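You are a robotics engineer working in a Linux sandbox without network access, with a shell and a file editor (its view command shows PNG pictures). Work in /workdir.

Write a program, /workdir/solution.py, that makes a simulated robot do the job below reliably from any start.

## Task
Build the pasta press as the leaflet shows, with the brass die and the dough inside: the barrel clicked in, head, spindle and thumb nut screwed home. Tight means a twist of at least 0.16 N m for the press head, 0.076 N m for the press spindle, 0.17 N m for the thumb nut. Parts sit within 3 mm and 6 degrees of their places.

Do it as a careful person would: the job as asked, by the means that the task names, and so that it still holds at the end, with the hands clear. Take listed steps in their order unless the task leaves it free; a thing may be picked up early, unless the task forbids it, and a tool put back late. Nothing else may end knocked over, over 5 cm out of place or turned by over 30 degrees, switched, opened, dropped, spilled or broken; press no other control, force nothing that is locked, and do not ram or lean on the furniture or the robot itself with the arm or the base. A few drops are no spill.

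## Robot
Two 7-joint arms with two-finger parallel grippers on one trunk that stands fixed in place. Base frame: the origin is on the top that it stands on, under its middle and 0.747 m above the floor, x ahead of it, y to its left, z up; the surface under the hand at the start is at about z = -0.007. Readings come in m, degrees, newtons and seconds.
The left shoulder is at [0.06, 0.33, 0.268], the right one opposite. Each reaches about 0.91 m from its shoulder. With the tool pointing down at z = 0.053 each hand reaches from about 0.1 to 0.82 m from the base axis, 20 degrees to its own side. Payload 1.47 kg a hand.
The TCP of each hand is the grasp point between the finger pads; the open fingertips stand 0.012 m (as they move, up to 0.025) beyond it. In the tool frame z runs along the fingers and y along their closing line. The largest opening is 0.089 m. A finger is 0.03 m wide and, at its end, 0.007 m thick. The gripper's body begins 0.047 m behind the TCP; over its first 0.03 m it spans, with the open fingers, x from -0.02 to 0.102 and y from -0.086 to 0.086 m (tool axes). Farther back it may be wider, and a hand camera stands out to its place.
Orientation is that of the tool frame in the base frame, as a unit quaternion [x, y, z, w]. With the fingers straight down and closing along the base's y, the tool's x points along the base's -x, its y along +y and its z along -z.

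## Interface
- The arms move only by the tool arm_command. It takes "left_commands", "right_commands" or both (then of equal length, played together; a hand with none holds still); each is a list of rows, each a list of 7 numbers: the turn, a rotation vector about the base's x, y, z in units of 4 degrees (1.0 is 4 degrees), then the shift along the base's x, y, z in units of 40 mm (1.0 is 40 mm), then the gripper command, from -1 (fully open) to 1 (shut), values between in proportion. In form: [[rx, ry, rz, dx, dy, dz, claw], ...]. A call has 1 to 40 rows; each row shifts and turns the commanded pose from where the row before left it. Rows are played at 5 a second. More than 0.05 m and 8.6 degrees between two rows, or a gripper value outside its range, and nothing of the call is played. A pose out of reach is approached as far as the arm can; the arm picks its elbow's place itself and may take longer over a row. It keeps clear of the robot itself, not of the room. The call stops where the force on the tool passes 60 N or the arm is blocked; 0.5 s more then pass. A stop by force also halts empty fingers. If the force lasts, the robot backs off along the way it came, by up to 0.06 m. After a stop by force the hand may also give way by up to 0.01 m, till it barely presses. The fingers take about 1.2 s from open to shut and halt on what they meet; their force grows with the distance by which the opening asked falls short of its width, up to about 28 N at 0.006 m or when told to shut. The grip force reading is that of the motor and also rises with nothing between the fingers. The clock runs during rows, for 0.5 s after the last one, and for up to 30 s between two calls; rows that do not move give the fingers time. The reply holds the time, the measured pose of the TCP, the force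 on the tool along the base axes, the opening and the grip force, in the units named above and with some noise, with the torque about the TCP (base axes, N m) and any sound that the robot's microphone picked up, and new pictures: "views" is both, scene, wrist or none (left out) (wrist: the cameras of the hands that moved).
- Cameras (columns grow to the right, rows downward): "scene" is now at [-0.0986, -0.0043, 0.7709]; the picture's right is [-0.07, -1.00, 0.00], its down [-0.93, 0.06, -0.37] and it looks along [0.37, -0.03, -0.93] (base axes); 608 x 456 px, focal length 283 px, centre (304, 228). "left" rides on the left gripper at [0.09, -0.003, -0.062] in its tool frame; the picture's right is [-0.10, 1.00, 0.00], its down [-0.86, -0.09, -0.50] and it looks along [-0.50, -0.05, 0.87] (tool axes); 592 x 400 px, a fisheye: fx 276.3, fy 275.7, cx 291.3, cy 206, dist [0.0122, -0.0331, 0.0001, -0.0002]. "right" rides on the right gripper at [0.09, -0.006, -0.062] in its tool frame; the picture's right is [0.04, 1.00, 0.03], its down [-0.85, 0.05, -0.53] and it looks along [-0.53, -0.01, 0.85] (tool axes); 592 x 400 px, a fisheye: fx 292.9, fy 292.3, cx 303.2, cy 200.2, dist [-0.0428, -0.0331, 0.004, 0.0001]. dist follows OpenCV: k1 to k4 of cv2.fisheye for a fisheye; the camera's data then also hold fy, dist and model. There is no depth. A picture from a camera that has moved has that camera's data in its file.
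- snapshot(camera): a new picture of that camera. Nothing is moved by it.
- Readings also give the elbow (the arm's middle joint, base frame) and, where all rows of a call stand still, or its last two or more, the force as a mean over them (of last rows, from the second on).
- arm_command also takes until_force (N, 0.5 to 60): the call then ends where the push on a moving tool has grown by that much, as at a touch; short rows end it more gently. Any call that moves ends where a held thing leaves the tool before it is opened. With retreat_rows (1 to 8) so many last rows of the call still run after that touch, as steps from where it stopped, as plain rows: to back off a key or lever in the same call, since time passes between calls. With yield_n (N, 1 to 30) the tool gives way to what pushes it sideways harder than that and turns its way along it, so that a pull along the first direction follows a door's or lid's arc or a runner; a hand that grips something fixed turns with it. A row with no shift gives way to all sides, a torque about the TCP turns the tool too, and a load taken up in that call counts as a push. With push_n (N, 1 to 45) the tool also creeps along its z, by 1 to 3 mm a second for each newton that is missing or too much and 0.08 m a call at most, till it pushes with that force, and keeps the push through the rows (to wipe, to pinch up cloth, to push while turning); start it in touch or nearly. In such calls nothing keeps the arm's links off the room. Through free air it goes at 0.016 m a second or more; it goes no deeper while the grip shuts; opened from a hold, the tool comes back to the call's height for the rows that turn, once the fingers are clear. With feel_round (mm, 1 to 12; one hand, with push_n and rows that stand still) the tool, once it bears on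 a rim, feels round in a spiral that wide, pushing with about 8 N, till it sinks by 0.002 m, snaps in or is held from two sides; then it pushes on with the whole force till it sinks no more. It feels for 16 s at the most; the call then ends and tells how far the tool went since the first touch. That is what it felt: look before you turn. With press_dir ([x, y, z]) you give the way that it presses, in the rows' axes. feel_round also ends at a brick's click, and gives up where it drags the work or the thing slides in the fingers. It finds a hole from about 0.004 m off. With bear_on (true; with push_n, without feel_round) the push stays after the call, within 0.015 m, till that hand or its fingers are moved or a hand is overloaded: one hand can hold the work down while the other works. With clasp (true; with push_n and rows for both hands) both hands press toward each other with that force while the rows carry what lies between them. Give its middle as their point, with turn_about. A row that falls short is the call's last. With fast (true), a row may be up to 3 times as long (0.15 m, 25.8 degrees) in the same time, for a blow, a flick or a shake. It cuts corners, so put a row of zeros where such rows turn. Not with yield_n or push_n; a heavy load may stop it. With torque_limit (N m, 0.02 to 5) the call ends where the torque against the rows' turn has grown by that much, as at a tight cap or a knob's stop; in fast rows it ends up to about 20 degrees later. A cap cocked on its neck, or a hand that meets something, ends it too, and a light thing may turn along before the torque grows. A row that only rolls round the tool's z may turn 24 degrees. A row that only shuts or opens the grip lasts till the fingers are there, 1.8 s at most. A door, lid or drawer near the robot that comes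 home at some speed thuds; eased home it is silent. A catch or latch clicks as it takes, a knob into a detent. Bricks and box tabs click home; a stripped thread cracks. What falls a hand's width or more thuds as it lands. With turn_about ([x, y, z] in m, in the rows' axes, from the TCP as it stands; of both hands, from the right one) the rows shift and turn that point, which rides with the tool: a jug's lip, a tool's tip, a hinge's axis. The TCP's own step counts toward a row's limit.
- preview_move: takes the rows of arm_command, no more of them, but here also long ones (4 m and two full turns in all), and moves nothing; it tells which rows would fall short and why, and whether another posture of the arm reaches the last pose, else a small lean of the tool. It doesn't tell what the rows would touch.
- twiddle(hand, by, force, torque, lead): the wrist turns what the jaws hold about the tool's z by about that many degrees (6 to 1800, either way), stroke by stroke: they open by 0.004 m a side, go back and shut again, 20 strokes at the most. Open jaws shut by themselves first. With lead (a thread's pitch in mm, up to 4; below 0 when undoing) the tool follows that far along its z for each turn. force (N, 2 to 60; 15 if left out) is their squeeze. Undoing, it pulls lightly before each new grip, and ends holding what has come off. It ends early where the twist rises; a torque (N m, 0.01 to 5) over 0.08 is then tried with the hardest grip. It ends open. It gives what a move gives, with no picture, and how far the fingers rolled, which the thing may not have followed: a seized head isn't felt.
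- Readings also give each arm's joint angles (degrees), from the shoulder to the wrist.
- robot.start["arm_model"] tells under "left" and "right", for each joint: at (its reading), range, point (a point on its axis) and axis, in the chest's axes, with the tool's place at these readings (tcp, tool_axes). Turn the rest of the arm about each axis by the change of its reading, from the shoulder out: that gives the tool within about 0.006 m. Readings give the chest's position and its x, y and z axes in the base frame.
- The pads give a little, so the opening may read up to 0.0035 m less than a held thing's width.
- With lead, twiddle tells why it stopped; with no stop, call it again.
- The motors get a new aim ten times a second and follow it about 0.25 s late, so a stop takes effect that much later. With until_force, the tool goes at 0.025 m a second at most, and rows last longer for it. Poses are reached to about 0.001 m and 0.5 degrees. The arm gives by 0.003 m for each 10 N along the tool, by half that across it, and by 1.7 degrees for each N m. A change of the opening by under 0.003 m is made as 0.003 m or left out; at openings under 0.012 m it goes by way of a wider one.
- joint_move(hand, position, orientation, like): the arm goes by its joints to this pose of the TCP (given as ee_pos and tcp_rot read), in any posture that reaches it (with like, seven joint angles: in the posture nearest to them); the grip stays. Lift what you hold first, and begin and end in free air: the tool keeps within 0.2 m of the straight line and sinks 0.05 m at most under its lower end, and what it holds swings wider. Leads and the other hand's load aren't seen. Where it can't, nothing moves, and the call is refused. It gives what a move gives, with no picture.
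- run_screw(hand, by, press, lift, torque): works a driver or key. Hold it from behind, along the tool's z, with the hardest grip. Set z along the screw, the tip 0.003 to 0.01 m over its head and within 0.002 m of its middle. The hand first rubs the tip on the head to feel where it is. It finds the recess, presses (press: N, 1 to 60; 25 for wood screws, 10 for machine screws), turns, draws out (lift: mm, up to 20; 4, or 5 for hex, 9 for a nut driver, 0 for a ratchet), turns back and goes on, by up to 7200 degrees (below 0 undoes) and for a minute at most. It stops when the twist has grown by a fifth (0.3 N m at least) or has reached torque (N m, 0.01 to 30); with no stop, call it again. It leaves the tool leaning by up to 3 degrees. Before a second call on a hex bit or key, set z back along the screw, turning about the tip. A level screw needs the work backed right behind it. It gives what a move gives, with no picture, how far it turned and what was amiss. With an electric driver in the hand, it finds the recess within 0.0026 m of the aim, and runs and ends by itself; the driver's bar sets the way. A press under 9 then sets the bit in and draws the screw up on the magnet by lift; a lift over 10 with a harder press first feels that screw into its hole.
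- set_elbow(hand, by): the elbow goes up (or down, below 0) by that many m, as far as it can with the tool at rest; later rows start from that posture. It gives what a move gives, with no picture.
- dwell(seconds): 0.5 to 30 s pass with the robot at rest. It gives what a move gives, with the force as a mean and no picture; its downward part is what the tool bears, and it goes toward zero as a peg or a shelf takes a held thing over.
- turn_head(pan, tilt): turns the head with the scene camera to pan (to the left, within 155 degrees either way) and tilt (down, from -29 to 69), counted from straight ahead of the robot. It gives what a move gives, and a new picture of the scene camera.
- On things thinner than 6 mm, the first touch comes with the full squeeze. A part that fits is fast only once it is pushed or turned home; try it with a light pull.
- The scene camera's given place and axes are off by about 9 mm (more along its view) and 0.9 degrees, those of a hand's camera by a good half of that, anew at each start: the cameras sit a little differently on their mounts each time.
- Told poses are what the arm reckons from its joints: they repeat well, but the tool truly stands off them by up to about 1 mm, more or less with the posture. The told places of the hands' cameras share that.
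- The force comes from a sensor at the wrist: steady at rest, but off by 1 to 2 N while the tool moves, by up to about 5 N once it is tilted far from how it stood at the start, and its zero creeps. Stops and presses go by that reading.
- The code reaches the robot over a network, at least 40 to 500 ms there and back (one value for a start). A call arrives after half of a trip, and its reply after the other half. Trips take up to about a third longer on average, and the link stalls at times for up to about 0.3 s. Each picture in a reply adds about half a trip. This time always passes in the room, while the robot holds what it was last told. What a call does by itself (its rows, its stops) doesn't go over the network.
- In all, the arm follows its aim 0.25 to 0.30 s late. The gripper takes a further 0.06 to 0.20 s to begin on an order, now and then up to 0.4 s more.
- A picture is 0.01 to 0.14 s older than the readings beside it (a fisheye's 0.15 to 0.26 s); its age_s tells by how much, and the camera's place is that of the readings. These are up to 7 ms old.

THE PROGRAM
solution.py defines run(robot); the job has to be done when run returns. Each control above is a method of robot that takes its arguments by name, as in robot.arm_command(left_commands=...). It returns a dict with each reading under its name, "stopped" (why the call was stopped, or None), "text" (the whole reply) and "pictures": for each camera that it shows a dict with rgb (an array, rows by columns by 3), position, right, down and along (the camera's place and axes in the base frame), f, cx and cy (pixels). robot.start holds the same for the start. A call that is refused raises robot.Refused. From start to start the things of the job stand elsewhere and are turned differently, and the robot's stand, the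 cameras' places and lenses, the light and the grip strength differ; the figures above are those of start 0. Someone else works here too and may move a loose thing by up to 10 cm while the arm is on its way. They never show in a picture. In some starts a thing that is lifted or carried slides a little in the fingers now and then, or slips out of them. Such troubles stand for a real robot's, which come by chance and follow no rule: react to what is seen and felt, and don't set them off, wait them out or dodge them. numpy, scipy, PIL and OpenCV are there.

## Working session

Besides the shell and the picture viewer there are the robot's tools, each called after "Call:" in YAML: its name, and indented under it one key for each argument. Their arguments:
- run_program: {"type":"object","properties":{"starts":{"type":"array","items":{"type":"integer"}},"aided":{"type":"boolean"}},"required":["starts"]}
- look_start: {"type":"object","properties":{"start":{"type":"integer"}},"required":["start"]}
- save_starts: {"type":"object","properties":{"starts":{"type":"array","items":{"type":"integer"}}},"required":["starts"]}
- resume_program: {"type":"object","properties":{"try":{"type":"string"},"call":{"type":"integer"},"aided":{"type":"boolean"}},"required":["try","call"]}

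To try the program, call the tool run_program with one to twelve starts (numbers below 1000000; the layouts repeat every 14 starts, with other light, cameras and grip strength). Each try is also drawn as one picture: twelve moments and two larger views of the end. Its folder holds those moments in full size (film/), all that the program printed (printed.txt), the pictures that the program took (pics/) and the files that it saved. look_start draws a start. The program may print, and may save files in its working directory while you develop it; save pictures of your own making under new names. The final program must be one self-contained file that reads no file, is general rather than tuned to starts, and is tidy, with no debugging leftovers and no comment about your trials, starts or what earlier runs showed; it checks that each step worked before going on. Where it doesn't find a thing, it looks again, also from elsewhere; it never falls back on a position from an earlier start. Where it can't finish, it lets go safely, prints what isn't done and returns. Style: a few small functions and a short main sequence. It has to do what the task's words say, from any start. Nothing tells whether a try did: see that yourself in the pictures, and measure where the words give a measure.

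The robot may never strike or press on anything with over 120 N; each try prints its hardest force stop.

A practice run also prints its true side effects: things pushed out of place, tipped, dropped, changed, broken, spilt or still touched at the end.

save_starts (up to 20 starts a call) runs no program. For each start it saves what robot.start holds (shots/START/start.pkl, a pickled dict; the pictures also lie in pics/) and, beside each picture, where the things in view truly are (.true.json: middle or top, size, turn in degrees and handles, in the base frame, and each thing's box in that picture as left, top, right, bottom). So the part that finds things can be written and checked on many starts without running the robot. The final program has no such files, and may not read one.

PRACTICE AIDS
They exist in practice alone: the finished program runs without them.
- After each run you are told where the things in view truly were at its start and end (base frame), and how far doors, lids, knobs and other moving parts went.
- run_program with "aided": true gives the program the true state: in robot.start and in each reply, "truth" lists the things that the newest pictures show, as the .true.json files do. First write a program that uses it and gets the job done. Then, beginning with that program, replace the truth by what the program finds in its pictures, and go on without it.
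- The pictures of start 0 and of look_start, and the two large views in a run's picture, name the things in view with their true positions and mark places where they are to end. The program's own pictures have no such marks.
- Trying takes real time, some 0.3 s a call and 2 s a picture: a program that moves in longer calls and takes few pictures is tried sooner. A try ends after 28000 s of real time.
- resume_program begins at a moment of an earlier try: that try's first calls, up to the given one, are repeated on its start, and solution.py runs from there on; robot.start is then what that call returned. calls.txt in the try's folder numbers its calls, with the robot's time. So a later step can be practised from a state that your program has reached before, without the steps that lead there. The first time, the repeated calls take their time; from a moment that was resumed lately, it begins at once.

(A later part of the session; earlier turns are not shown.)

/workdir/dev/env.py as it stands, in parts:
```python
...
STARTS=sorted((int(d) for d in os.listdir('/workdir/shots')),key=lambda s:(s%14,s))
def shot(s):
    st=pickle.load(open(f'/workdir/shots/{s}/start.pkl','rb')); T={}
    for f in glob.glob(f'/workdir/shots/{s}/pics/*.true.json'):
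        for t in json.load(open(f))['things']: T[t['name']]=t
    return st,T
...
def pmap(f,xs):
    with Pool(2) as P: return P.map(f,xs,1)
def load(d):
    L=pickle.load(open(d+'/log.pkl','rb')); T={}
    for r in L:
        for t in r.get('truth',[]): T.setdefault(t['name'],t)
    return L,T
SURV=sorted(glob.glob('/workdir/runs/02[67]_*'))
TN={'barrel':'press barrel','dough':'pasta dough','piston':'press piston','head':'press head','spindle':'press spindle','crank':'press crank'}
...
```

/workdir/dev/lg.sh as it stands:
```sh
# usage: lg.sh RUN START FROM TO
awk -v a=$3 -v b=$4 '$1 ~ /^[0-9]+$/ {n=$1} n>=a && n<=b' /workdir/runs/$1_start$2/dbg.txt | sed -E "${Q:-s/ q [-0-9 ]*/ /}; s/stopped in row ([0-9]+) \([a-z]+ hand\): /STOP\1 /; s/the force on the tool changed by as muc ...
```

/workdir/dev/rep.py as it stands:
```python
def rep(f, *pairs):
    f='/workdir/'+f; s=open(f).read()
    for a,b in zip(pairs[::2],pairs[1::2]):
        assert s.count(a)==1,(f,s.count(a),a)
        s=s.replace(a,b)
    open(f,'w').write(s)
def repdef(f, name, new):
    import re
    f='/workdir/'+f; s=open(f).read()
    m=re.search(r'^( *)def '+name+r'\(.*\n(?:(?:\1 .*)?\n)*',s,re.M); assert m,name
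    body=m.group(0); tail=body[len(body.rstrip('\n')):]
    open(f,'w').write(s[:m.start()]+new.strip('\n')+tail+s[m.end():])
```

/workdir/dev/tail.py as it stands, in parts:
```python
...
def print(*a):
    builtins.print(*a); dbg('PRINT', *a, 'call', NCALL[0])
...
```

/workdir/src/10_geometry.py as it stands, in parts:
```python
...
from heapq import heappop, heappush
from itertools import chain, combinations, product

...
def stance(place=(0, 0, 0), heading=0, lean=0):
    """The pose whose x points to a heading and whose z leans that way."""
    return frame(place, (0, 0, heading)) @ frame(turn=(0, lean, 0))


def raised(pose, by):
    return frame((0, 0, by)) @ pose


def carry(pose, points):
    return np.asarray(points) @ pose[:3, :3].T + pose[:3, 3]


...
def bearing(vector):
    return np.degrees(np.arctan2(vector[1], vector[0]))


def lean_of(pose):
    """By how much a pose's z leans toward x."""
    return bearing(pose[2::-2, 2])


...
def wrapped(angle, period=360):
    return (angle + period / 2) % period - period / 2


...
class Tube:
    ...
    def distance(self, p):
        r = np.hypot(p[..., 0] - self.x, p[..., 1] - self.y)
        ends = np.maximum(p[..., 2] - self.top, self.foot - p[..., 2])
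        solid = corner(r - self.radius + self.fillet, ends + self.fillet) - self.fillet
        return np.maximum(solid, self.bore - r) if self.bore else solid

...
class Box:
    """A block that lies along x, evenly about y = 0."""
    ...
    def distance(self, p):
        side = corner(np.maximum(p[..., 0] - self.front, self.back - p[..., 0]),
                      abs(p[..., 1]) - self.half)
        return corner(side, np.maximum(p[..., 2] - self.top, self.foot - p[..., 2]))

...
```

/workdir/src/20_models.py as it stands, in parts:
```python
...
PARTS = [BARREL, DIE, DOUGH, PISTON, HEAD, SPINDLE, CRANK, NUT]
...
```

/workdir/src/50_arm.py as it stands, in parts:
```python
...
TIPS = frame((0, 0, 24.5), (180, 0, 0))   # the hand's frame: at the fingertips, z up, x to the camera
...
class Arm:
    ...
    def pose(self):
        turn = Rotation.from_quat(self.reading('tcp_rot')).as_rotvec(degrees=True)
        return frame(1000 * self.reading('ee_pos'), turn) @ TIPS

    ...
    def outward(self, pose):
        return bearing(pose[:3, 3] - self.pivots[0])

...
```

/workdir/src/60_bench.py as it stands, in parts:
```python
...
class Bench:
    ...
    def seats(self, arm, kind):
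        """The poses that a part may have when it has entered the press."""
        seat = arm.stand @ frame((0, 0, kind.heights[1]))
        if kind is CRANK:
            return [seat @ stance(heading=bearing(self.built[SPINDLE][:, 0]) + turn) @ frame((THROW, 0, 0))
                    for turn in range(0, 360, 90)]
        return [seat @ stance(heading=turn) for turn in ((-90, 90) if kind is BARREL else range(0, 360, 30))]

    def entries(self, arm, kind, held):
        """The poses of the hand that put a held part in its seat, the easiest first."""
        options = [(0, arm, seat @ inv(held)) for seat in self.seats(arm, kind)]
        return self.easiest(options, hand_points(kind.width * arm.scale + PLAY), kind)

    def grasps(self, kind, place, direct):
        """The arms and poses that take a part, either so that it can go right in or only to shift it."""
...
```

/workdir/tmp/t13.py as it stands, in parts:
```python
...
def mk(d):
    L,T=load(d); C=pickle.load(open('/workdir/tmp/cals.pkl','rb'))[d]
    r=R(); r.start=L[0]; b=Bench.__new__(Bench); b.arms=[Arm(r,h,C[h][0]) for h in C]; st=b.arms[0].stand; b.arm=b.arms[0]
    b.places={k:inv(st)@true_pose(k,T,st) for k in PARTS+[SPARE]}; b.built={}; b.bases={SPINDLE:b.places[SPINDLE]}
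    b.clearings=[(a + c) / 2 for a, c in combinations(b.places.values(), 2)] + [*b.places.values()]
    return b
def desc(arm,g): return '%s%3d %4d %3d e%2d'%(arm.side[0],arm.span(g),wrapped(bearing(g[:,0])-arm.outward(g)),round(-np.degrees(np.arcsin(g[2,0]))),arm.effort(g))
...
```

```bash
cd /workdir; W=130 X=zzz sh dev/lg.sh 031 111 94 99; echo; W=130 X=zzz sh dev/lg.sh 031 120 114 119; echo; W=130 X=zzz sh dev/lg.sh 031 107 229 232; echo; W=150 X=zzz sh dev/lg.sh 031 115 101 108; ls runs/031_start115 runs/031_start115/film
```

```text
94 look/rest r t233 (200.0 -165.0 50.6 h15.7 t0.2) F -0.38 0.45 0.0 w57.6 0.1 L19
   sight barrel (200.3 -164.4 -9.1 h125.7 t0.0) TRUE 200 -164 z-9..77 yaw -54 tilt 0 like 0.51
95 grip/rest r t236 (200.2 -164.9 50.7 h15.7 t0.2) F -0.4 0.72 0.08 w44.0 27.6 
96 fetch/move r t238 (200.3 -165.1 85.5 h15.7 t0.1) F -0.31 0.34 -3.21 w44.0 27.6 
97 rise/move r t241 (200.0 -165.1 320.0 h15.7 t0.2) F -0.54 0.24 -2.74 w44.0 27.5 
98 look/rest r t242 (200.0 -165.1 319.9 h15.7 t0.2) F -0.4 0.43 -3.25 w44.0 27.3 L20
   held barrel (200.4 -165.0 260.2 h125.7 t-0.0) TRUE 200 -166 z260..347 yaw -54 tilt 0
99 travel/swing r t244 (226.0 -307.8 324.9 h-5.3 t-0.4) F -0.3 0.5 0.3 w12.8 2.0 like -10 -65 0 142 0 103 3  heard: thud stopped (
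   TROUBLE in enter it slipped out of the fingers call 99 TRUE 200 -166 z260..347 yaw -54 tilt 0
PRINT barrel: it slipped out of the fingers call 99

114 look/rest l t238 (207.0 83.7 56.8 h45.2 t-0.1) F 0.01 0.41 0.41 w58.4 0.1 L21
   sight barrel (207.2 83.6 -5.3 h105.0 t0.0) TRUE 206 84 z-6..83 yaw -74 tilt 0 like 0.57
115 grip/rest l t240 (207.0 83.7 56.8 h45.2 t-0.1) F -0.03 0.43 0.57 w45.6 27.7 
116 fetch/move l t242 (207.1 83.8 91.6 h45.2 t-0.1) F -0.14 0.29 -3.35 w45.6 27.7 
117 rise/move l t245 (207.3 83.9 320.3 h45.2 t-0.1) F -0.05 0.57 -3.14 w45.6 27.8 
118 look/rest l t246 (207.3 84.0 320.1 h45.2 t-0.1) F 0.03 0.28 -3.68 w45.6 27.1 L22
   held barrel (207.3 84.2 258.2 h105.0 t0.2) TRUE 207 84 z258..347 yaw -74 tilt 0
119 travel/swing l t248 (206.8 42.7 325.0 h-23.0 t0.2) F -0.2 0.4 -0.6 w18.8 1.3 like 70 -16 0 114 0 81 -85  heard: thud, thud sto
   TROUBLE in enter it slipped out of the fingers call 119 TRUE 207 84 z258..347 yaw -74 tilt 0
PRINT barrel: it slipped out of the fingers call 119

229 look/rest l t440 (166.3 130.2 8.6 h-0.0 t0.3) F -0.24 0.02 -0.13 w50.5 0.0 L42
   sight piston (166.5 130.0 -3.6 h-0.1 t0.0) TRUE 167 130 z-4..17 yaw -127 tilt 0 like 0.79
230 grip/rest l t442 (166.4 130.1 8.6 h0.0 t0.3) F -0.28 0.17 0.0 w36.5 27.9 
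231 fetch/move l t444 (165.9 130.4 43.3 h0.0 t0.3) F -0.38 -0.11 -0.28 w36.5 27.5 
232 rise/move l t447 (166.3 130.3 321.1 h0.0 t0.3) F -0.39 0.15 0.17 w3.2 1.2 heard: thud STOP12 the held thing left the tool
   TROUBLE in fetch it slipped out of the fingers call 232 TRUE 167 130 z-4..17 yaw -127 tilt 0
PRINT piston: it slipped out of the fingers call 232

102 grip/rest l t232 (212.2 91.5 319.8 h51.3 t-0.2) F -0.11 -0.2 -0.28 w56.8 0.0 
103 fetch/move l t235 (212.2 90.7 129.8 h51.3 t-0.2) F 0.18 -0.33 -0.92 w56.8 0.0 
104 look/rest l t236 (212.3 90.6 130.0 h51.3 t-0.2) F -0.1 -0.03 -0.3 w56.8 0.0 L19
   sight barrel (213.2 90.5 -0.4 h141.9 t0.0) TRUE 213 89 z0..85 yaw -38 tilt 0 like 0.62
105 lower/move l t238 (213.1 90.0 130.3 h51.8 t0.5) F -0.26 -0.03 -0.16 w56.8 0.1 
106 lower/feel l t240 (213.5 90.8 94.9 h51.8 t0.0) F 0.11 -0.05 -0.16 w56.8 0.0 
107 look/rest l t242 (213.5 90.8 95.0 h51.8 t0.0) F 0.03 0.01 -0.1 w56.8 0.1 L20
   TROUBLE in sight it is not where it was call 107 TRUE 274 167 z-10..53 yaw -35 tilt 90
PRINT barrel: it is not where it was call 107
108 grip/rest l t243 (213.5 90.8 95.0 h51.8 t0.0) F 0.02 0.02 -0.11 w70.8 0.1 
runs/031_start115:
calls.txt
dbg.txt
film
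film.png
log.pkl
pics
printed.txt
solution.py

runs/031_start115/film:
00_0s.png
01_51s.png
02_74s.png
03_113s.png
04_166s.png
05_230s.png
06_334s.png
07_465s.png
08_682s.png
09_998s.png
10_1138s.png
11_1278s.png
```

```bash
cd /workdir && W=260 sh dev/lg.sh 031 100 403 462 | grep -v -E "tour/move|rise/move" | cut -c1-250 | head -60; grep SPOT runs/031_start100/dbg.txt | head -2; grep CAL runs/031_start100/dbg.txt
```

```text
403 travel/swing r t1058 (199.2 -25.8 319.8 h125.5 t-0.1) F -0.5 0.1 -0.5 w88.3 0.1 
BEHOLD crank 0.49
DONE crank (181.8 49.5 225.5 h102.3 t8.0) TRUE 188 16 z226..288 yaw 102 tilt 8
STEP thumb nut call 406
407 travel/swing r t1068 (127.7 -276.0 319.4 h56.5 t32.0) F -0.3 0.4 -0.3 w88.3 0.0 
409 grip/rest r t1070 (127.6 -276.0 319.6 h56.5 t32.0) F -0.31 0.52 -0.49 w40.0 0.1 
410 fetch/move r t1073 (127.6 -276.5 130.2 h56.5 t32.0) F -0.23 0.63 -1.05 w40.0 0.0 
   sight thumb nut (129.8 -268.9 -8.1 h-3.7 t0.0) TRUE 130 -268 z-8..8 yaw -107 tilt 0 like 0.80
412 lower/move r t1076 (126.4 -274.2 129.4 h56.0 t32.0) F -0.61 0.35 -0.28 w40.0 0.0 
413 lower/feel r t1079 (125.8 -274.0 84.9 h56.0 t32.0) F -0.3 0.2 -0.4 w40.0 0.0 right hand out of reach, approached as far as the arm can: row 10 (row 10: the arm would meet the robot's body; short by 0.004 m and 0.0 degrees)
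   TROUBLE in fetch the hand met something on its way down call 413 TRUE 130 -268 z-8..8 yaw -107 tilt 0
PRINT thumb nut: the hand met something on its way down call 413
414 grip/rest r t1081 (125.8 -274.1 85.0 h56.5 t32.0) F -0.29 0.24 -0.5 w54.1 0.0 
415 let_go/move r t1083 (125.8 -274.5 130.1 h56.5 t32.0) F -0.46 0.11 -0.35 w54.1 0.1 
416 grip/rest r t1085 (125.8 -274.5 130.0 h56.5 t32.0) F -0.34 0.21 -0.59 w88.8 0.1 
418 travel/swing r t1092 (198.3 -25.7 319.5 h-84.6 t-0.3) F -0.4 0.1 -0.3 w88.8 0.0 
423 travel/swing r t1098 (198.8 -25.7 320.1 h-24.4 t-0.1) F -0.5 0.2 -0.3 w88.8 0.1 
427 travel/swing r t1104 (199.0 -25.9 319.9 h35.3 t0.0) F -0.2 -0.1 -0.5 w88.8 0.0 
431 travel/swing r t1109 (199.1 -26.0 319.8 h95.6 t-0.1) F -0.6 0.2 -0.5 w88.8 0.1 
435 travel/swing r t1115 (199.0 -25.8 319.7 h155.3 t-0.0) F -0.2 -0.1 -0.6 w88.8 0.1 
439 travel/swing r t1120 (198.8 -26.0 320.4 h-144.3 t-0.0) F -0.2 -0.1 -0.4 w88.8 0.1 
SPOT thumb nut 129 -270; steel die 98 110;
443 travel/swing r t1135 (340.1 -329.7 320.7 h-0.2 t0.2) F -0.5 0.3 -0.8 w88.8 0.0 
444 travel/swing l t1138 (125.9 -272.9 320.0 h36.0 t16.2) F 0.4 0.9 0.0 w0.0 22.8 
445 approach/can_move PREVIEW left hand would fall short: row 1, 2, 3, 4, 5, 6, 7, 8 (row 1: the arm would meet the other arm; short by 0.032 m and 0.0 degrees; no clear posture reaches the last pose from here; it does with the tool turned by [-12.0,
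446 travel/swing l t1141 (126.9 -273.2 320.1 h56.3 t15.9) F 0.5 0.8 0.0 w0.0 22.4 
447 approach/can_move PREVIEW left hand would fall short: row 1, 2, 3, 4, 5, 6, 7, 8 (row 1: the arm would meet the other arm; short by 0.03 m and 0.0 degrees; no clear posture reaches the last pose from here; it does with the tool turned by [-14.0, 
448 travel/swing l t1144 (125.3 -270.8 320.0 h16.0 t15.8) F 0.4 0.9 0.1 w0.0 22.6 
449 approach/can_move PREVIEW left hand would fall short: row 1, 2, 3, 4, 5, 6, 7, 8 (row 1: the arm would meet the other arm; short by 0.032 m and 0.0 degrees; no clear posture reaches the last pose from here; it does with the tool turned by [-14.0,
450 travel/swing l t1147 (125.6 -276.0 320.4 h56.2 t31.9) F 0.3 0.9 0.1 w0.0 22.6 
451 approach/can_move PREVIEW left hand would fall short: row 1, 2, 3, 4, 5, 6, 7, 8 (row 1: the arm would meet the other arm; short by 0.026 m and 0.0 degrees; another posture of the arm reaches the last pose)
452 travel/swing l t1153 (123.5 -274.5 319.8 h-143.4 t-40.1) F 0.5 1.3 -0.2 w0.0 22.1 
453 approach/can_move PREVIEW left hand would fall short: row 1, 2, 3, 4, 5, 6, 7, 8 (row 1: the arm would meet the other arm; short by 0.027 m and 0.0 degrees; no clear posture reaches the last pose from here; it does with the tool turned by [-9.0, 
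454 travel/swing l t1157 (124.7 -277.1 319.9 h-124.0 t-39.9) F 0.4 1.3 -0.3 w0.0 22.9 
455 approach/can_move PREVIEW left hand would fall short: row 1, 2, 3, 4, 5, 6, 7, 8 (row 1: the arm would meet the other arm; short by 0.024 m and 0.0 degrees; another posture of the arm reaches the last pose)
456 travel/swing l t1163 (127.8 -274.1 319.5 h76.2 t15.9) F 0.4 0.9 -0.1 w0.0 22.8 
457 approach/can_move PREVIEW left hand would fall short: row 1, 2, 3, 4, 5, 6, 7, 8 (row 1: the arm would meet the other arm; short by 0.022 m and 0.0 degrees; no clear posture reaches the last pose from here; it does with the tool turned by [3.0, 1
458 travel/swing l t1176 (123.9 -276.2 319.7 h-133.8 t-56.3) F 0.7 1.5 -0.1 w0.0 22.7 like 77 6 -10 108 65 58 -99 
459 approach/can_move PREVIEW left hand would fall short: row 1, 2, 3, 4, 5, 6, 7, 8 (row 1: the arm would meet the other arm; short by 0.021 m and 0.0 degrees; another posture of the arm reaches the last pose)
460 travel/swing l t1178 (122.3 -272.6 319.7 h-164.3 t-47.8) F 0.8 1.1 0.2 w0.0 23.0 
461 approach/can_move PREVIEW left hand would fall short: row 1, 2, 3, 4, 5, 6, 7, 8 (row 1: the arm would meet the other arm; short by 0.023 m and 0.0 degrees; another posture of the arm reaches the last pose)
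462 travel/swing REFUSED it found no way there; nothing moved
   TROUBLE in fetch no hand gets there call 462 TRUE 130 -268 z-8..8 yaw -107 tilt 0
PRINT thumb nut: no hand gets there call 462
SPOT piston 200 199; brass die 86 196; thumb nut 131 -270; barrel 241 70; head 140 -166; crank 51 -184; spindle 271 -179; dough 272 146; steel die 100 109;
SPOT thumb nut 129 -270; steel die 98 110;
CAL right (198.8 -25.9 -8.2 h-3.7 t0.0) S 1.057
CAL left (199.0 -26.7 -7.2 h-3.8 t0.0) S 1.054
```

```bash
cd /workdir && cat > tmp/t40.py <<'E'
exec(open('/workdir/dev/env.py').read())
from collections import Counter
C=Counter(); near=[]
for s in STARTS:
    st,T=shot(s)
    for k in PARTS:
        t=T.get(TN.get(k.name,k.name))
        if t:
            C[k.name,round(t['tilt'])]+=1
            c=np.array(t['centre'][:2])*1e3
            d=min(norm(c-(60,330)),norm(c-(60,-330)))
            if d<125 or norm(c)<125: near.append((s%14,s,k.name,*c.round(),round(d),round(norm(c))))
print(len(STARTS),C)
for n in near: print(*n,end=' | ')
E
OMP_NUM_THREADS=1 python3 tmp/t40.py
```

```text
78 Counter({('barrel', 0): 78, ('brass die', 0): 78, ('dough', 0): 78, ('piston', 0): 78, ('head', 0): 78, ('spindle', 0): 78, ('crank', 0): 78, ('thumb nut', 0): 78})
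2 2 thumb nut 130.0 -268.0 94 298 | 2 100 thumb nut 130.0 -268.0 94 298 | 2 114 thumb nut 130.0 -268.0 94 298 | 2 128 thumb nut 130.0 -268.0 94 298 | 3 3 brass die 112.0 221.0 121 248 | 3 101 brass die 112.0 221.0 121 248 | 3 115 brass die 112.0 221.0 121 248 | 3 129 brass die 112.0 221.0 121 248 | 4 4 barrel 118.0 14.0 321 119 | 4 4 crank 75.0 -216.0 115 229 | 4 102 barrel 118.0 14.0 321 119 | 4 102 crank 75.0 -216.0 115 229 | 4 116 barrel 118.0 14.0 321 119 | 4 116 crank 75.0 -216.0 115 229 | 4 130 barrel 118.0 14.0 321 119 | 4 130 crank 75.0 -216.0 115 229 | 7 7 crank 12.0 -116.0 219 117 | 7 105 crank 12.0 -116.0 219 117 | 7 119 crank 12.0 -116.0 219 117 | 7 133 crank 12.0 -116.0 219 117 | 9 9 barrel 101.0 28.0 305 105 | 9 9 head 92.0 -71.0 261 116 | 9 9 thumb nut 171.0 -273.0 125 322 | 9 107 barrel 101.0 28.0 305 105 | 9 107 head 92.0 -71.0 261 116 | 9 107 thumb nut 171.0 -273.0 125 322 | 9 121 barrel 101.0 28.0 305 105 | 9 121 head 92.0 -71.0 261 116 | 9 121 thumb nut 171.0 -273.0 125 322 | 9 135 barrel 101.0 28.0 305 105 | 9 135 head 92.0 -71.0 261 116 | 9 135 thumb nut 171.0 -273.0 125 322 | 
```

```bash
cd /workdir && mkdir -p tmp/v2 && cp src/*.py tmp/v2/ && cat > tmp/ed1.py <<'E'
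import sys; sys.path.insert(0,'/workdir/dev')
from rep import *
rep('src/10_geometry.py','chain, combinations, product','chain, combinations, pairwise, product')
repdef('src/50_arm.py','rows','''
    def arc(self, goal):
        """Poses on the way round the shoulder toward a goal, all at the hand's present height."""
        def polar(pose):
            out, heading = self.outward(pose), bearing(pose[:, 0])
            return out, self.span(pose), wrapped(heading - out), lean_of(stance(heading=-heading) @ pose)

        return [stance((*self.pivots[0][:2], self.pose[2, 3]), out) @ stance((span, 0, 0), turn, lean)
                for out, span, turn, lean in np.linspace(polar(self.pose), polar(goal), ROWS)]

    def rows(self, goal, pace):
        start, end = self.pose @ inv(TIPS), goal @ inv(TIPS)
        row = stride(start, end)
        count = min(int(max(norm(row[3:]) * 40 / pace, norm(row[:3]) / 2)) + 1, ROWS)
        return [row / count] * count
''')
E
echo; grep -n "PREVIEW" runs/031_*/dbg.txt | grep -v start100 | sed -E 's/.*start([0-9]+).dbg.txt:[0-9]+:/\1 /' | cut -c1-210 | head -30
```

```text
104 21 tour/approach/can_move PREVIEW right hand would fall short: row 3 (row 3: the arm would meet the robot's body; short by 0.008 m and 0.0 degrees; no clear posture reaches the last pose from here; it does 
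104 23 tour/approach/can_move PREVIEW right hand would fall short: row 3 (row 3: the arm would meet the robot's body; short by 0.041 m and 0.0 degrees; no clear posture reaches the last pose from here; it does 
104 30 tour/approach/can_move PREVIEW right hand would fall short: row 3 (row 3: the arm would meet the robot's body; short by 0.021 m and 0.0 degrees; no clear posture reaches the last pose from here; it does 
104 32 tour/approach/can_move PREVIEW right hand would fall short: row 3 (row 3: the arm would meet the robot's body; short by 0.034 m and 0.0 degrees; no clear posture reaches the last pose from here; it does 
105 438 fetch/approach/can_move PREVIEW left hand would fall short: row 1, 2, 3, 4, 5, 6, 7, 8 (row 1: the arm would meet the other arm; short by 0.012 m and 0.0 degrees; another posture of the arm reaches the 
105 441 fetch/approach/can_move PREVIEW left hand would fall short: row 1, 2, 3, 4, 5, 6, 7, 8 (row 1: the arm would meet the other arm; short by 0.017 m and 0.0 degrees; another posture of the arm reaches the 
105 447 fetch/approach/can_move PREVIEW left hand would fall short: row 1, 2, 3, 4, 5, 6, 7, 8 (row 1: the arm would meet the other arm; short by 0.009 m and 0.0 degrees; no clear posture reaches the last pose 
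105 477 fetch/approach/can_move PREVIEW left hand would fall short: row 3, 4, 5, 6, 7, 8 (row 3: the arm would meet the other arm; short by 0.016 m and 0.0 degrees; another posture of the arm reaches the last p
105 479 fetch/approach/can_move PREVIEW left hand would fall short: row 3, 4, 5, 6, 7, 8 (row 3: the arm would meet the other arm; short by 0.047 m and 0.0 degrees; another posture of the arm reaches the last p
109 521 fetch/approach/can_move PREVIEW left hand would fall short: row 2, 3, 4, 5, 6, 7, 8 (row 2: the arm would meet the other arm; short by 0.004 m and 0.0 degrees; another posture of the arm reaches the las
109 524 fetch/approach/can_move PREVIEW left hand would fall short: row 1, 2, 3, 4, 5, 6, 7, 8 (row 1: the arm would meet the other arm; short by 0.008 m and 0.0 degrees; no clear posture reaches the last pose 
109 527 fetch/approach/can_move PREVIEW left hand would fall short: row 2, 3, 4, 5, 6, 7, 8 (row 2: the arm would meet the other arm; short by 0.043 m and 0.0 degrees; another posture of the arm reaches the las
109 530 fetch/approach/can_move PREVIEW left hand would fall short: row 1, 2, 3, 4, 5, 6, 7, 8 (row 1: the arm would meet the other arm; short by 0.029 m and 0.0 degrees; no clear posture reaches the last pose 
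109 533 fetch/approach/can_move PREVIEW left hand would fall short: row 3, 4, 5, 6, 7, 8 (row 3: the arm would meet the other arm; short by 0.042 m and 0.0 degrees; another posture of the arm reaches the last p
111 40 tour/approach/can_move PREVIEW right hand would fall short: row 3 (row 3: the arm would meet the robot's body; short by 0.01 m and 0.0 degrees; no clear posture reaches the last pose from here; it does w
112 424 fetch/approach/can_move PREVIEW left hand would fall short: row 1, 2, 3, 4, 5, 6, 7, 8 (row 1: the arm would meet the other arm; short by 0.035 m and 0.0 degrees; another posture of the arm reaches the 
```

```bash
cd /workdir && cat > tmp/t41.py <<'E'
exec(open('/workdir/tmp/t13.py').read().split('def one')[0])
def one(d):
    b=mk(d); row=[]; t=time.time(); st=b.arm.stand
    for k in PARTS:
        pl=b.places.pop(k); o=next(b.grasps(k,pl,True),None)
        if o is None: row.append('NONE')
        else:
            arm,g=o; e=next(b.entries(arm,k,inv(g)@arm.stand@pl))
            row.append(desc(*o)+'>'+desc(*e)[5:]+' d%d'%norm(pl[:2,3]))
        b.built[k]=raised(inv(st)@b.seats(b.arms[0],k)[-1],k.heights[2]-k.heights[1])
    return '%2d '%(int(d.split('start')[1])%14)+'|'.join(' '.join(r.split()) for r in row)
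if __name__=='__main__':
    for t in pmap(one,SURV[1:]): print(t)
E
OMP_NUM_THREADS=1 python3 tmp/t41.py
```

```text
 6 r145 20 16 e 3> 48 16 e 7 d126|r204 39 8 e 3> 7 8 e 0 d270|r249 9 0 e 0> 7 0 e 0 d207|r232 11 0 e 0> 7 0 e 0 d250|r160 -58 24 e12> -13 24 e 2 d100|r236 -9 0 e 0> -42 0 e 0 d115|r204 18 8 e 1> -12 8 e 1 d249|r319 -3 0 e 0> 17 0 e 0 d212
 9 l304 104 0 e 0> 76 0 e 0 d108|l132 24 24 e 5> -13 24 e 1 d242|l277 9 0 e 0> -3 0 e 0 d116|l226 44 0 e 0> -3 0 e 0 d141|r259 -90 0 e 0> 4 0 e 0 d125|r257 -4 0 e 0> 4 0 e 0 d153|r189 15 8 e 1> -5 8 e 0 d225|r118 -18 24 e 4> -5 24 e 0 d257
 2 l314 110 0 e 0> -75 0 e 0 d100|l125 3 24 e 0> -5 24 e 0 d240|l278 -20 0 e 0> -5 0 e 0 d179|l188 -3 8 e 0> -5 8 e 0 d214|r180 -31 16 e 5> 0 16 e 0 d142|r260 1 0 e 0> -9 0 e 0 d158|l435 -7 0 e 0> 34 0 e 0 d202|r 88 12 32 e 3> 0 32 e 0 d236
 3 l285 109 0 e 0> 66 0 e 0 d110|l115 29 24 e 6> 6 24 e 0 d249|l325 -26 0 e 0> -13 0 e 0 d252|l166 -13 16 e 2> 6 16 e 0 d234|r179 67 16 e11> -11 16 e 0 d155|r270 0 0 e 0> -10 0 e 0 d137|r150 10 16 e 1> -11 16 e 0 d250|r173 45 16 e 7> 0 16 e 0 d252
 4 l321 58 0 e 0> 24 0 e 0 d102|l313 131 0 e 0> 4 0 e 0 d108|l342 -118 0 e 0> -5 0 e 0 d180|l157 0 16 e 0> 4 16 e 0 d280|r189 -34 8 e 3> 11 8 e 0 d159|r239 9 0 e 0> 1 0 e 0 d198|r140 -151 -24 e 6> -8 -24 e 2 d261|r194 -11 8 e 1> 1 8 e 0 d174
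 7 l309 128 0 e 0> -51 0 e 0 d88|l133 11 24 e 2> 8 24 e 0 d244|l284 -23 0 e 0> -1 0 e 0 d218|l172 2 16 e 0> 8 16 e 0 d216|r184 -25 8 e 2> -3 8 e 0 d146|r267 5 0 e 0> -3 0 e 0 d183|l440 20 0 e 0> -48 0 e 0 d215|r176 -6 16 e 1> -3 16 e 0 d200
11 l395 94 0 e 0> 48 0 e 0 d119|l121 -14 24 e 3> 9 24 e 0 d281|l272 113 0 e 0> -1 0 e 0 d103|l215 -36 8 e 3> -11 8 e 0 d246|l344 -68 16 e 4> 9 16 e 0 d72|r222 -7 0 e 0> -12 0 e 0 d144|l427 0 0 e 0> 38 0 e 0 d215|r305 139 0 e 0> -22 0 e 0 d211
12 l453 -25 0 e 0> -61 0 e 1 d120|l397 -54 0 e 0> 8 0 e 1 d262|l261 -136 0 e21> -1 0 e 1 d127|l289 -108 0 e26> -11 0 e 1 d122|l518 -47 0 e 0> 8 0 e 1 d141|l510 1 0 e 0> -11 0 e 1 d181|l548 12 0 e 0> 8 0 e 1 d225|l449 18 0 e 0> -1 0 e 1 d130
13 r186 37 8 e 2> 46 8 e 3 d113|r282 27 0 e 0> 6 0 e 0 d279|r266 17 0 e 0> 6 0 e 0 d207|r170 -5 16 e 0> 6 16 e 0 d223|r216 42 8 e 4> 6 8 e 0 d149|r257 2 0 e 0> 6 0 e 0 d126|r110 4 24 e 1> -14 24 e 2 d219|r293 -24 0 e 0> -3 0 e 0 d251
 0 r426 -11 0 e 0> -25 0 e 0 d115|l142 1 16 e 0> -3 16 e 0 d228|l297 -30 0 e 0> -13 0 e 0 d249|l301 -6 0 e 0> -13 0 e 0 d149|r203 -137 -8 e 4> -5 -8 e 0 d119|r272 3 0 e 0> 4 0 e 0 d155|l489 0 0 e 0> 36 0 e 0 d242|r126 -6 24 e 1> -5 24 e 0 d252
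 8 l286 15 0 e 0> 3 0 e 0 d120|l142 -11 16 e 1> 3 16 e 0 d265|l393 -22 0 e 0> 3 0 e 0 d222|l123 14 24 e 3> -6 24 e 0 d253|r169 -39 16 e 6> -1 16 e 0 d139|r307 -1 0 e 0> 8 0 e 0 d169|r220 -160 0 e 0> -10 0 e 0 d154|r178 130 -16 e 8> 7 -16 e 1 d221
 1 l344 0 0 e32> -29 0 e10 d104|l419 57 0 e 0> 0 0 e10 d247|l236 -47 0 e33> 10 0 e10 d214|l380 22 0 e32> 0 0 e10 d130|l582 14 0 e14> 10 0 e10 d170|l555 3 0 e12> 10 0 e10 d154|l619 20 0 e14> 10 0 e10 d261|l480 -12 0 e 9> 10 0 e10 d153
 5 l324 26 0 e25> 19 0 e 5 d122|l454 -57 0 e 0> -10 0 e 4 d256|l166 -21 16 e36> -30 16 e10 d254|l282 -23 0 e44> 0 0 e 4 d194|l552 61 0 e13> 9 0 e 4 d122|l548 4 0 e12> 0 0 e 4 d173|l561 87 0 e 0> 9 0 e 4 d136|l635 7 0 e12> -10 0 e 5 d234
10 l365 -121 0 e41> 40 0 e14 d104|l497 -40 0 e 0> -9 0 e14 d250|l295 -35 0 e46> -9 0 e14 d185|l406 50 8 e 1> 50 8 e 7 d208|l567 -29 0 e29> 0 0 e14 d109|l579 2 0 e13> 10 0 e14 d120|l669 42 -8 e27> 100 -8 e 2 d242|l634 56 0 e12> 10 0 e14 d196
```

```bash
cd /workdir && cat > tmp/t42.py <<'E'
exec(open('/workdir/dev/env.py').read())
from collections import defaultdict
names=[TN.get(k.name,k.name) for k in PARTS]
D=defaultdict(list)
for s in STARTS:
    st,T=shot(s)
    if s==0: print(T['press barrel'])
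    stn=[n for n in T if 'stand' in n and 'press' in n][0]
    R=np.array(T[stn]['centre'][:2])*1e3
    for n,t in T.items():
        if n in names or n==stn or 'centre' not in t: continue
        c=np.array(t['centre'][:2])*1e3; sz=np.array(t['size'])*1e3
        P=stance((*c,0),t.get('yaw',0))
        pts=np.vstack([np.linspace(np.array(T[m]['centre'][:2])*1e3,R,30) for m in names])
        d=Box(-sz[0]/2,sz[0]/2,sz[1]/2,-1,1).distance(carry(inv(P),np.c_[pts,0*pts[:,0]])).min()
        D[n].append((round(d),s,round(t['foot_top_z'][1]*1e3)))
for n,v in sorted(D.items(),key=lambda e:min(e[1])): 
    if min(v)[0]<200: print(n,len(v),sorted(v)[:4])
E
OMP_NUM_THREADS=1 python3 tmp/t42.py | cut -c1-330
```

```text
{'name': 'press barrel', 'centre': [0.322, 0.007, 0.039], 'size': [0.066, 0.046, 0.09], 'yaw': -89.0, 'tilt': 0, 'foot_top_z': [-0.007, 0.084], 'box': [129, 117, 182, 166]}Traceback (most recent call last):
  File "/workdir/tmp/t42.py", line 8, in <module>
    stn=[n for n in T if 'stand' in n and 'press' in n][0]
        ~~~~~~~~~~~~~~~~~~~~~~~~~~~~~~~~~~~~~~~~~~~~~~~^^^
IndexError: list index out of range
```

```bash
cd /workdir && sed -i "s/if s==0: print(T\['press barrel'\])/if s==0: print(list(T))/; s/stn=\[n for n in T if 'stand' in n and 'press' in n\]\[0\]/stn=[n for n in T if 'press' in n and n not in names and 'leaflet' not in n][0]/" tmp/t42.py && OMP_NUM_THREADS=1 python3 tmp/t42.py | cut -c1-600
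```

```text
['brass die', 'pasta dough', 'press piston', 'press crank', 'press barrel', 'press head', 'press spindle', 'thumb nut', 'pasta press leaflet', 'spindle block', 'dowel', 'dowel rest', 'steel die']Traceback (most recent call last):
  File "/workdir/tmp/t42.py", line 8, in <module>
    stn=[n for n in T if 'press' in n and n not in names and 'leaflet' not in n][0]
        ~~~~~~~~~~~~~~~~~~~~~~~~~~~~~~~~~~~~~~~~~~~~~~~~~~~~~~~~~~~~~~~~~~~~~~~~^^^
IndexError: list index out of range
```

```bash
cd /workdir && python3 - <<'E'
import re
s=open('tmp/t42.py').read()
s=re.sub(r"    if s==0.*\n    stn=.*\n    R=.*\n","    stn=None; R=RG[s%14]\n",s)
s=s.replace("D=defaultdict","RG={int(d.split('start')[1])%14:list(c.values())[0][0][:2,3] for d,c in pickle.load(open('/workdir/tmp/cals.pkl','rb')).items() if c}\nD=defaultdict")
open('tmp/t42.py','w').write(s)
E
OMP_NUM_THREADS=1 python3 tmp/t42.py | cut -c1-600
```

```text
spindle block 55 [(-1, 0, 27), (-1, 1, 22), (-1, 2, 26), (-1, 4, 20)]
steel die 20 [(-1, 5, 7), (-1, 108, 10), (-1, 117, 7), (-1, 120, 11)]
pasta press leaflet 73 [(47, 8, 259), (47, 22, 259), (47, 36, 259), (47, 106, 259)]
dowel rest 40 [(110, 13, 11), (110, 139, 11), (110, 153, 11), (110, 167, 11)]
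mill paddle 14 [(121, 3, 91), (121, 101, 91), (121, 115, 91), (133, 126, 88)]
sieve disk 15 [(148, 13, 13), (148, 111, 13), (148, 125, 13), (148, 139, 13)]
dowel 50 [(156, 13, 18), (156, 167, 18), (156, 195, 18), (157, 111, 18)]
```

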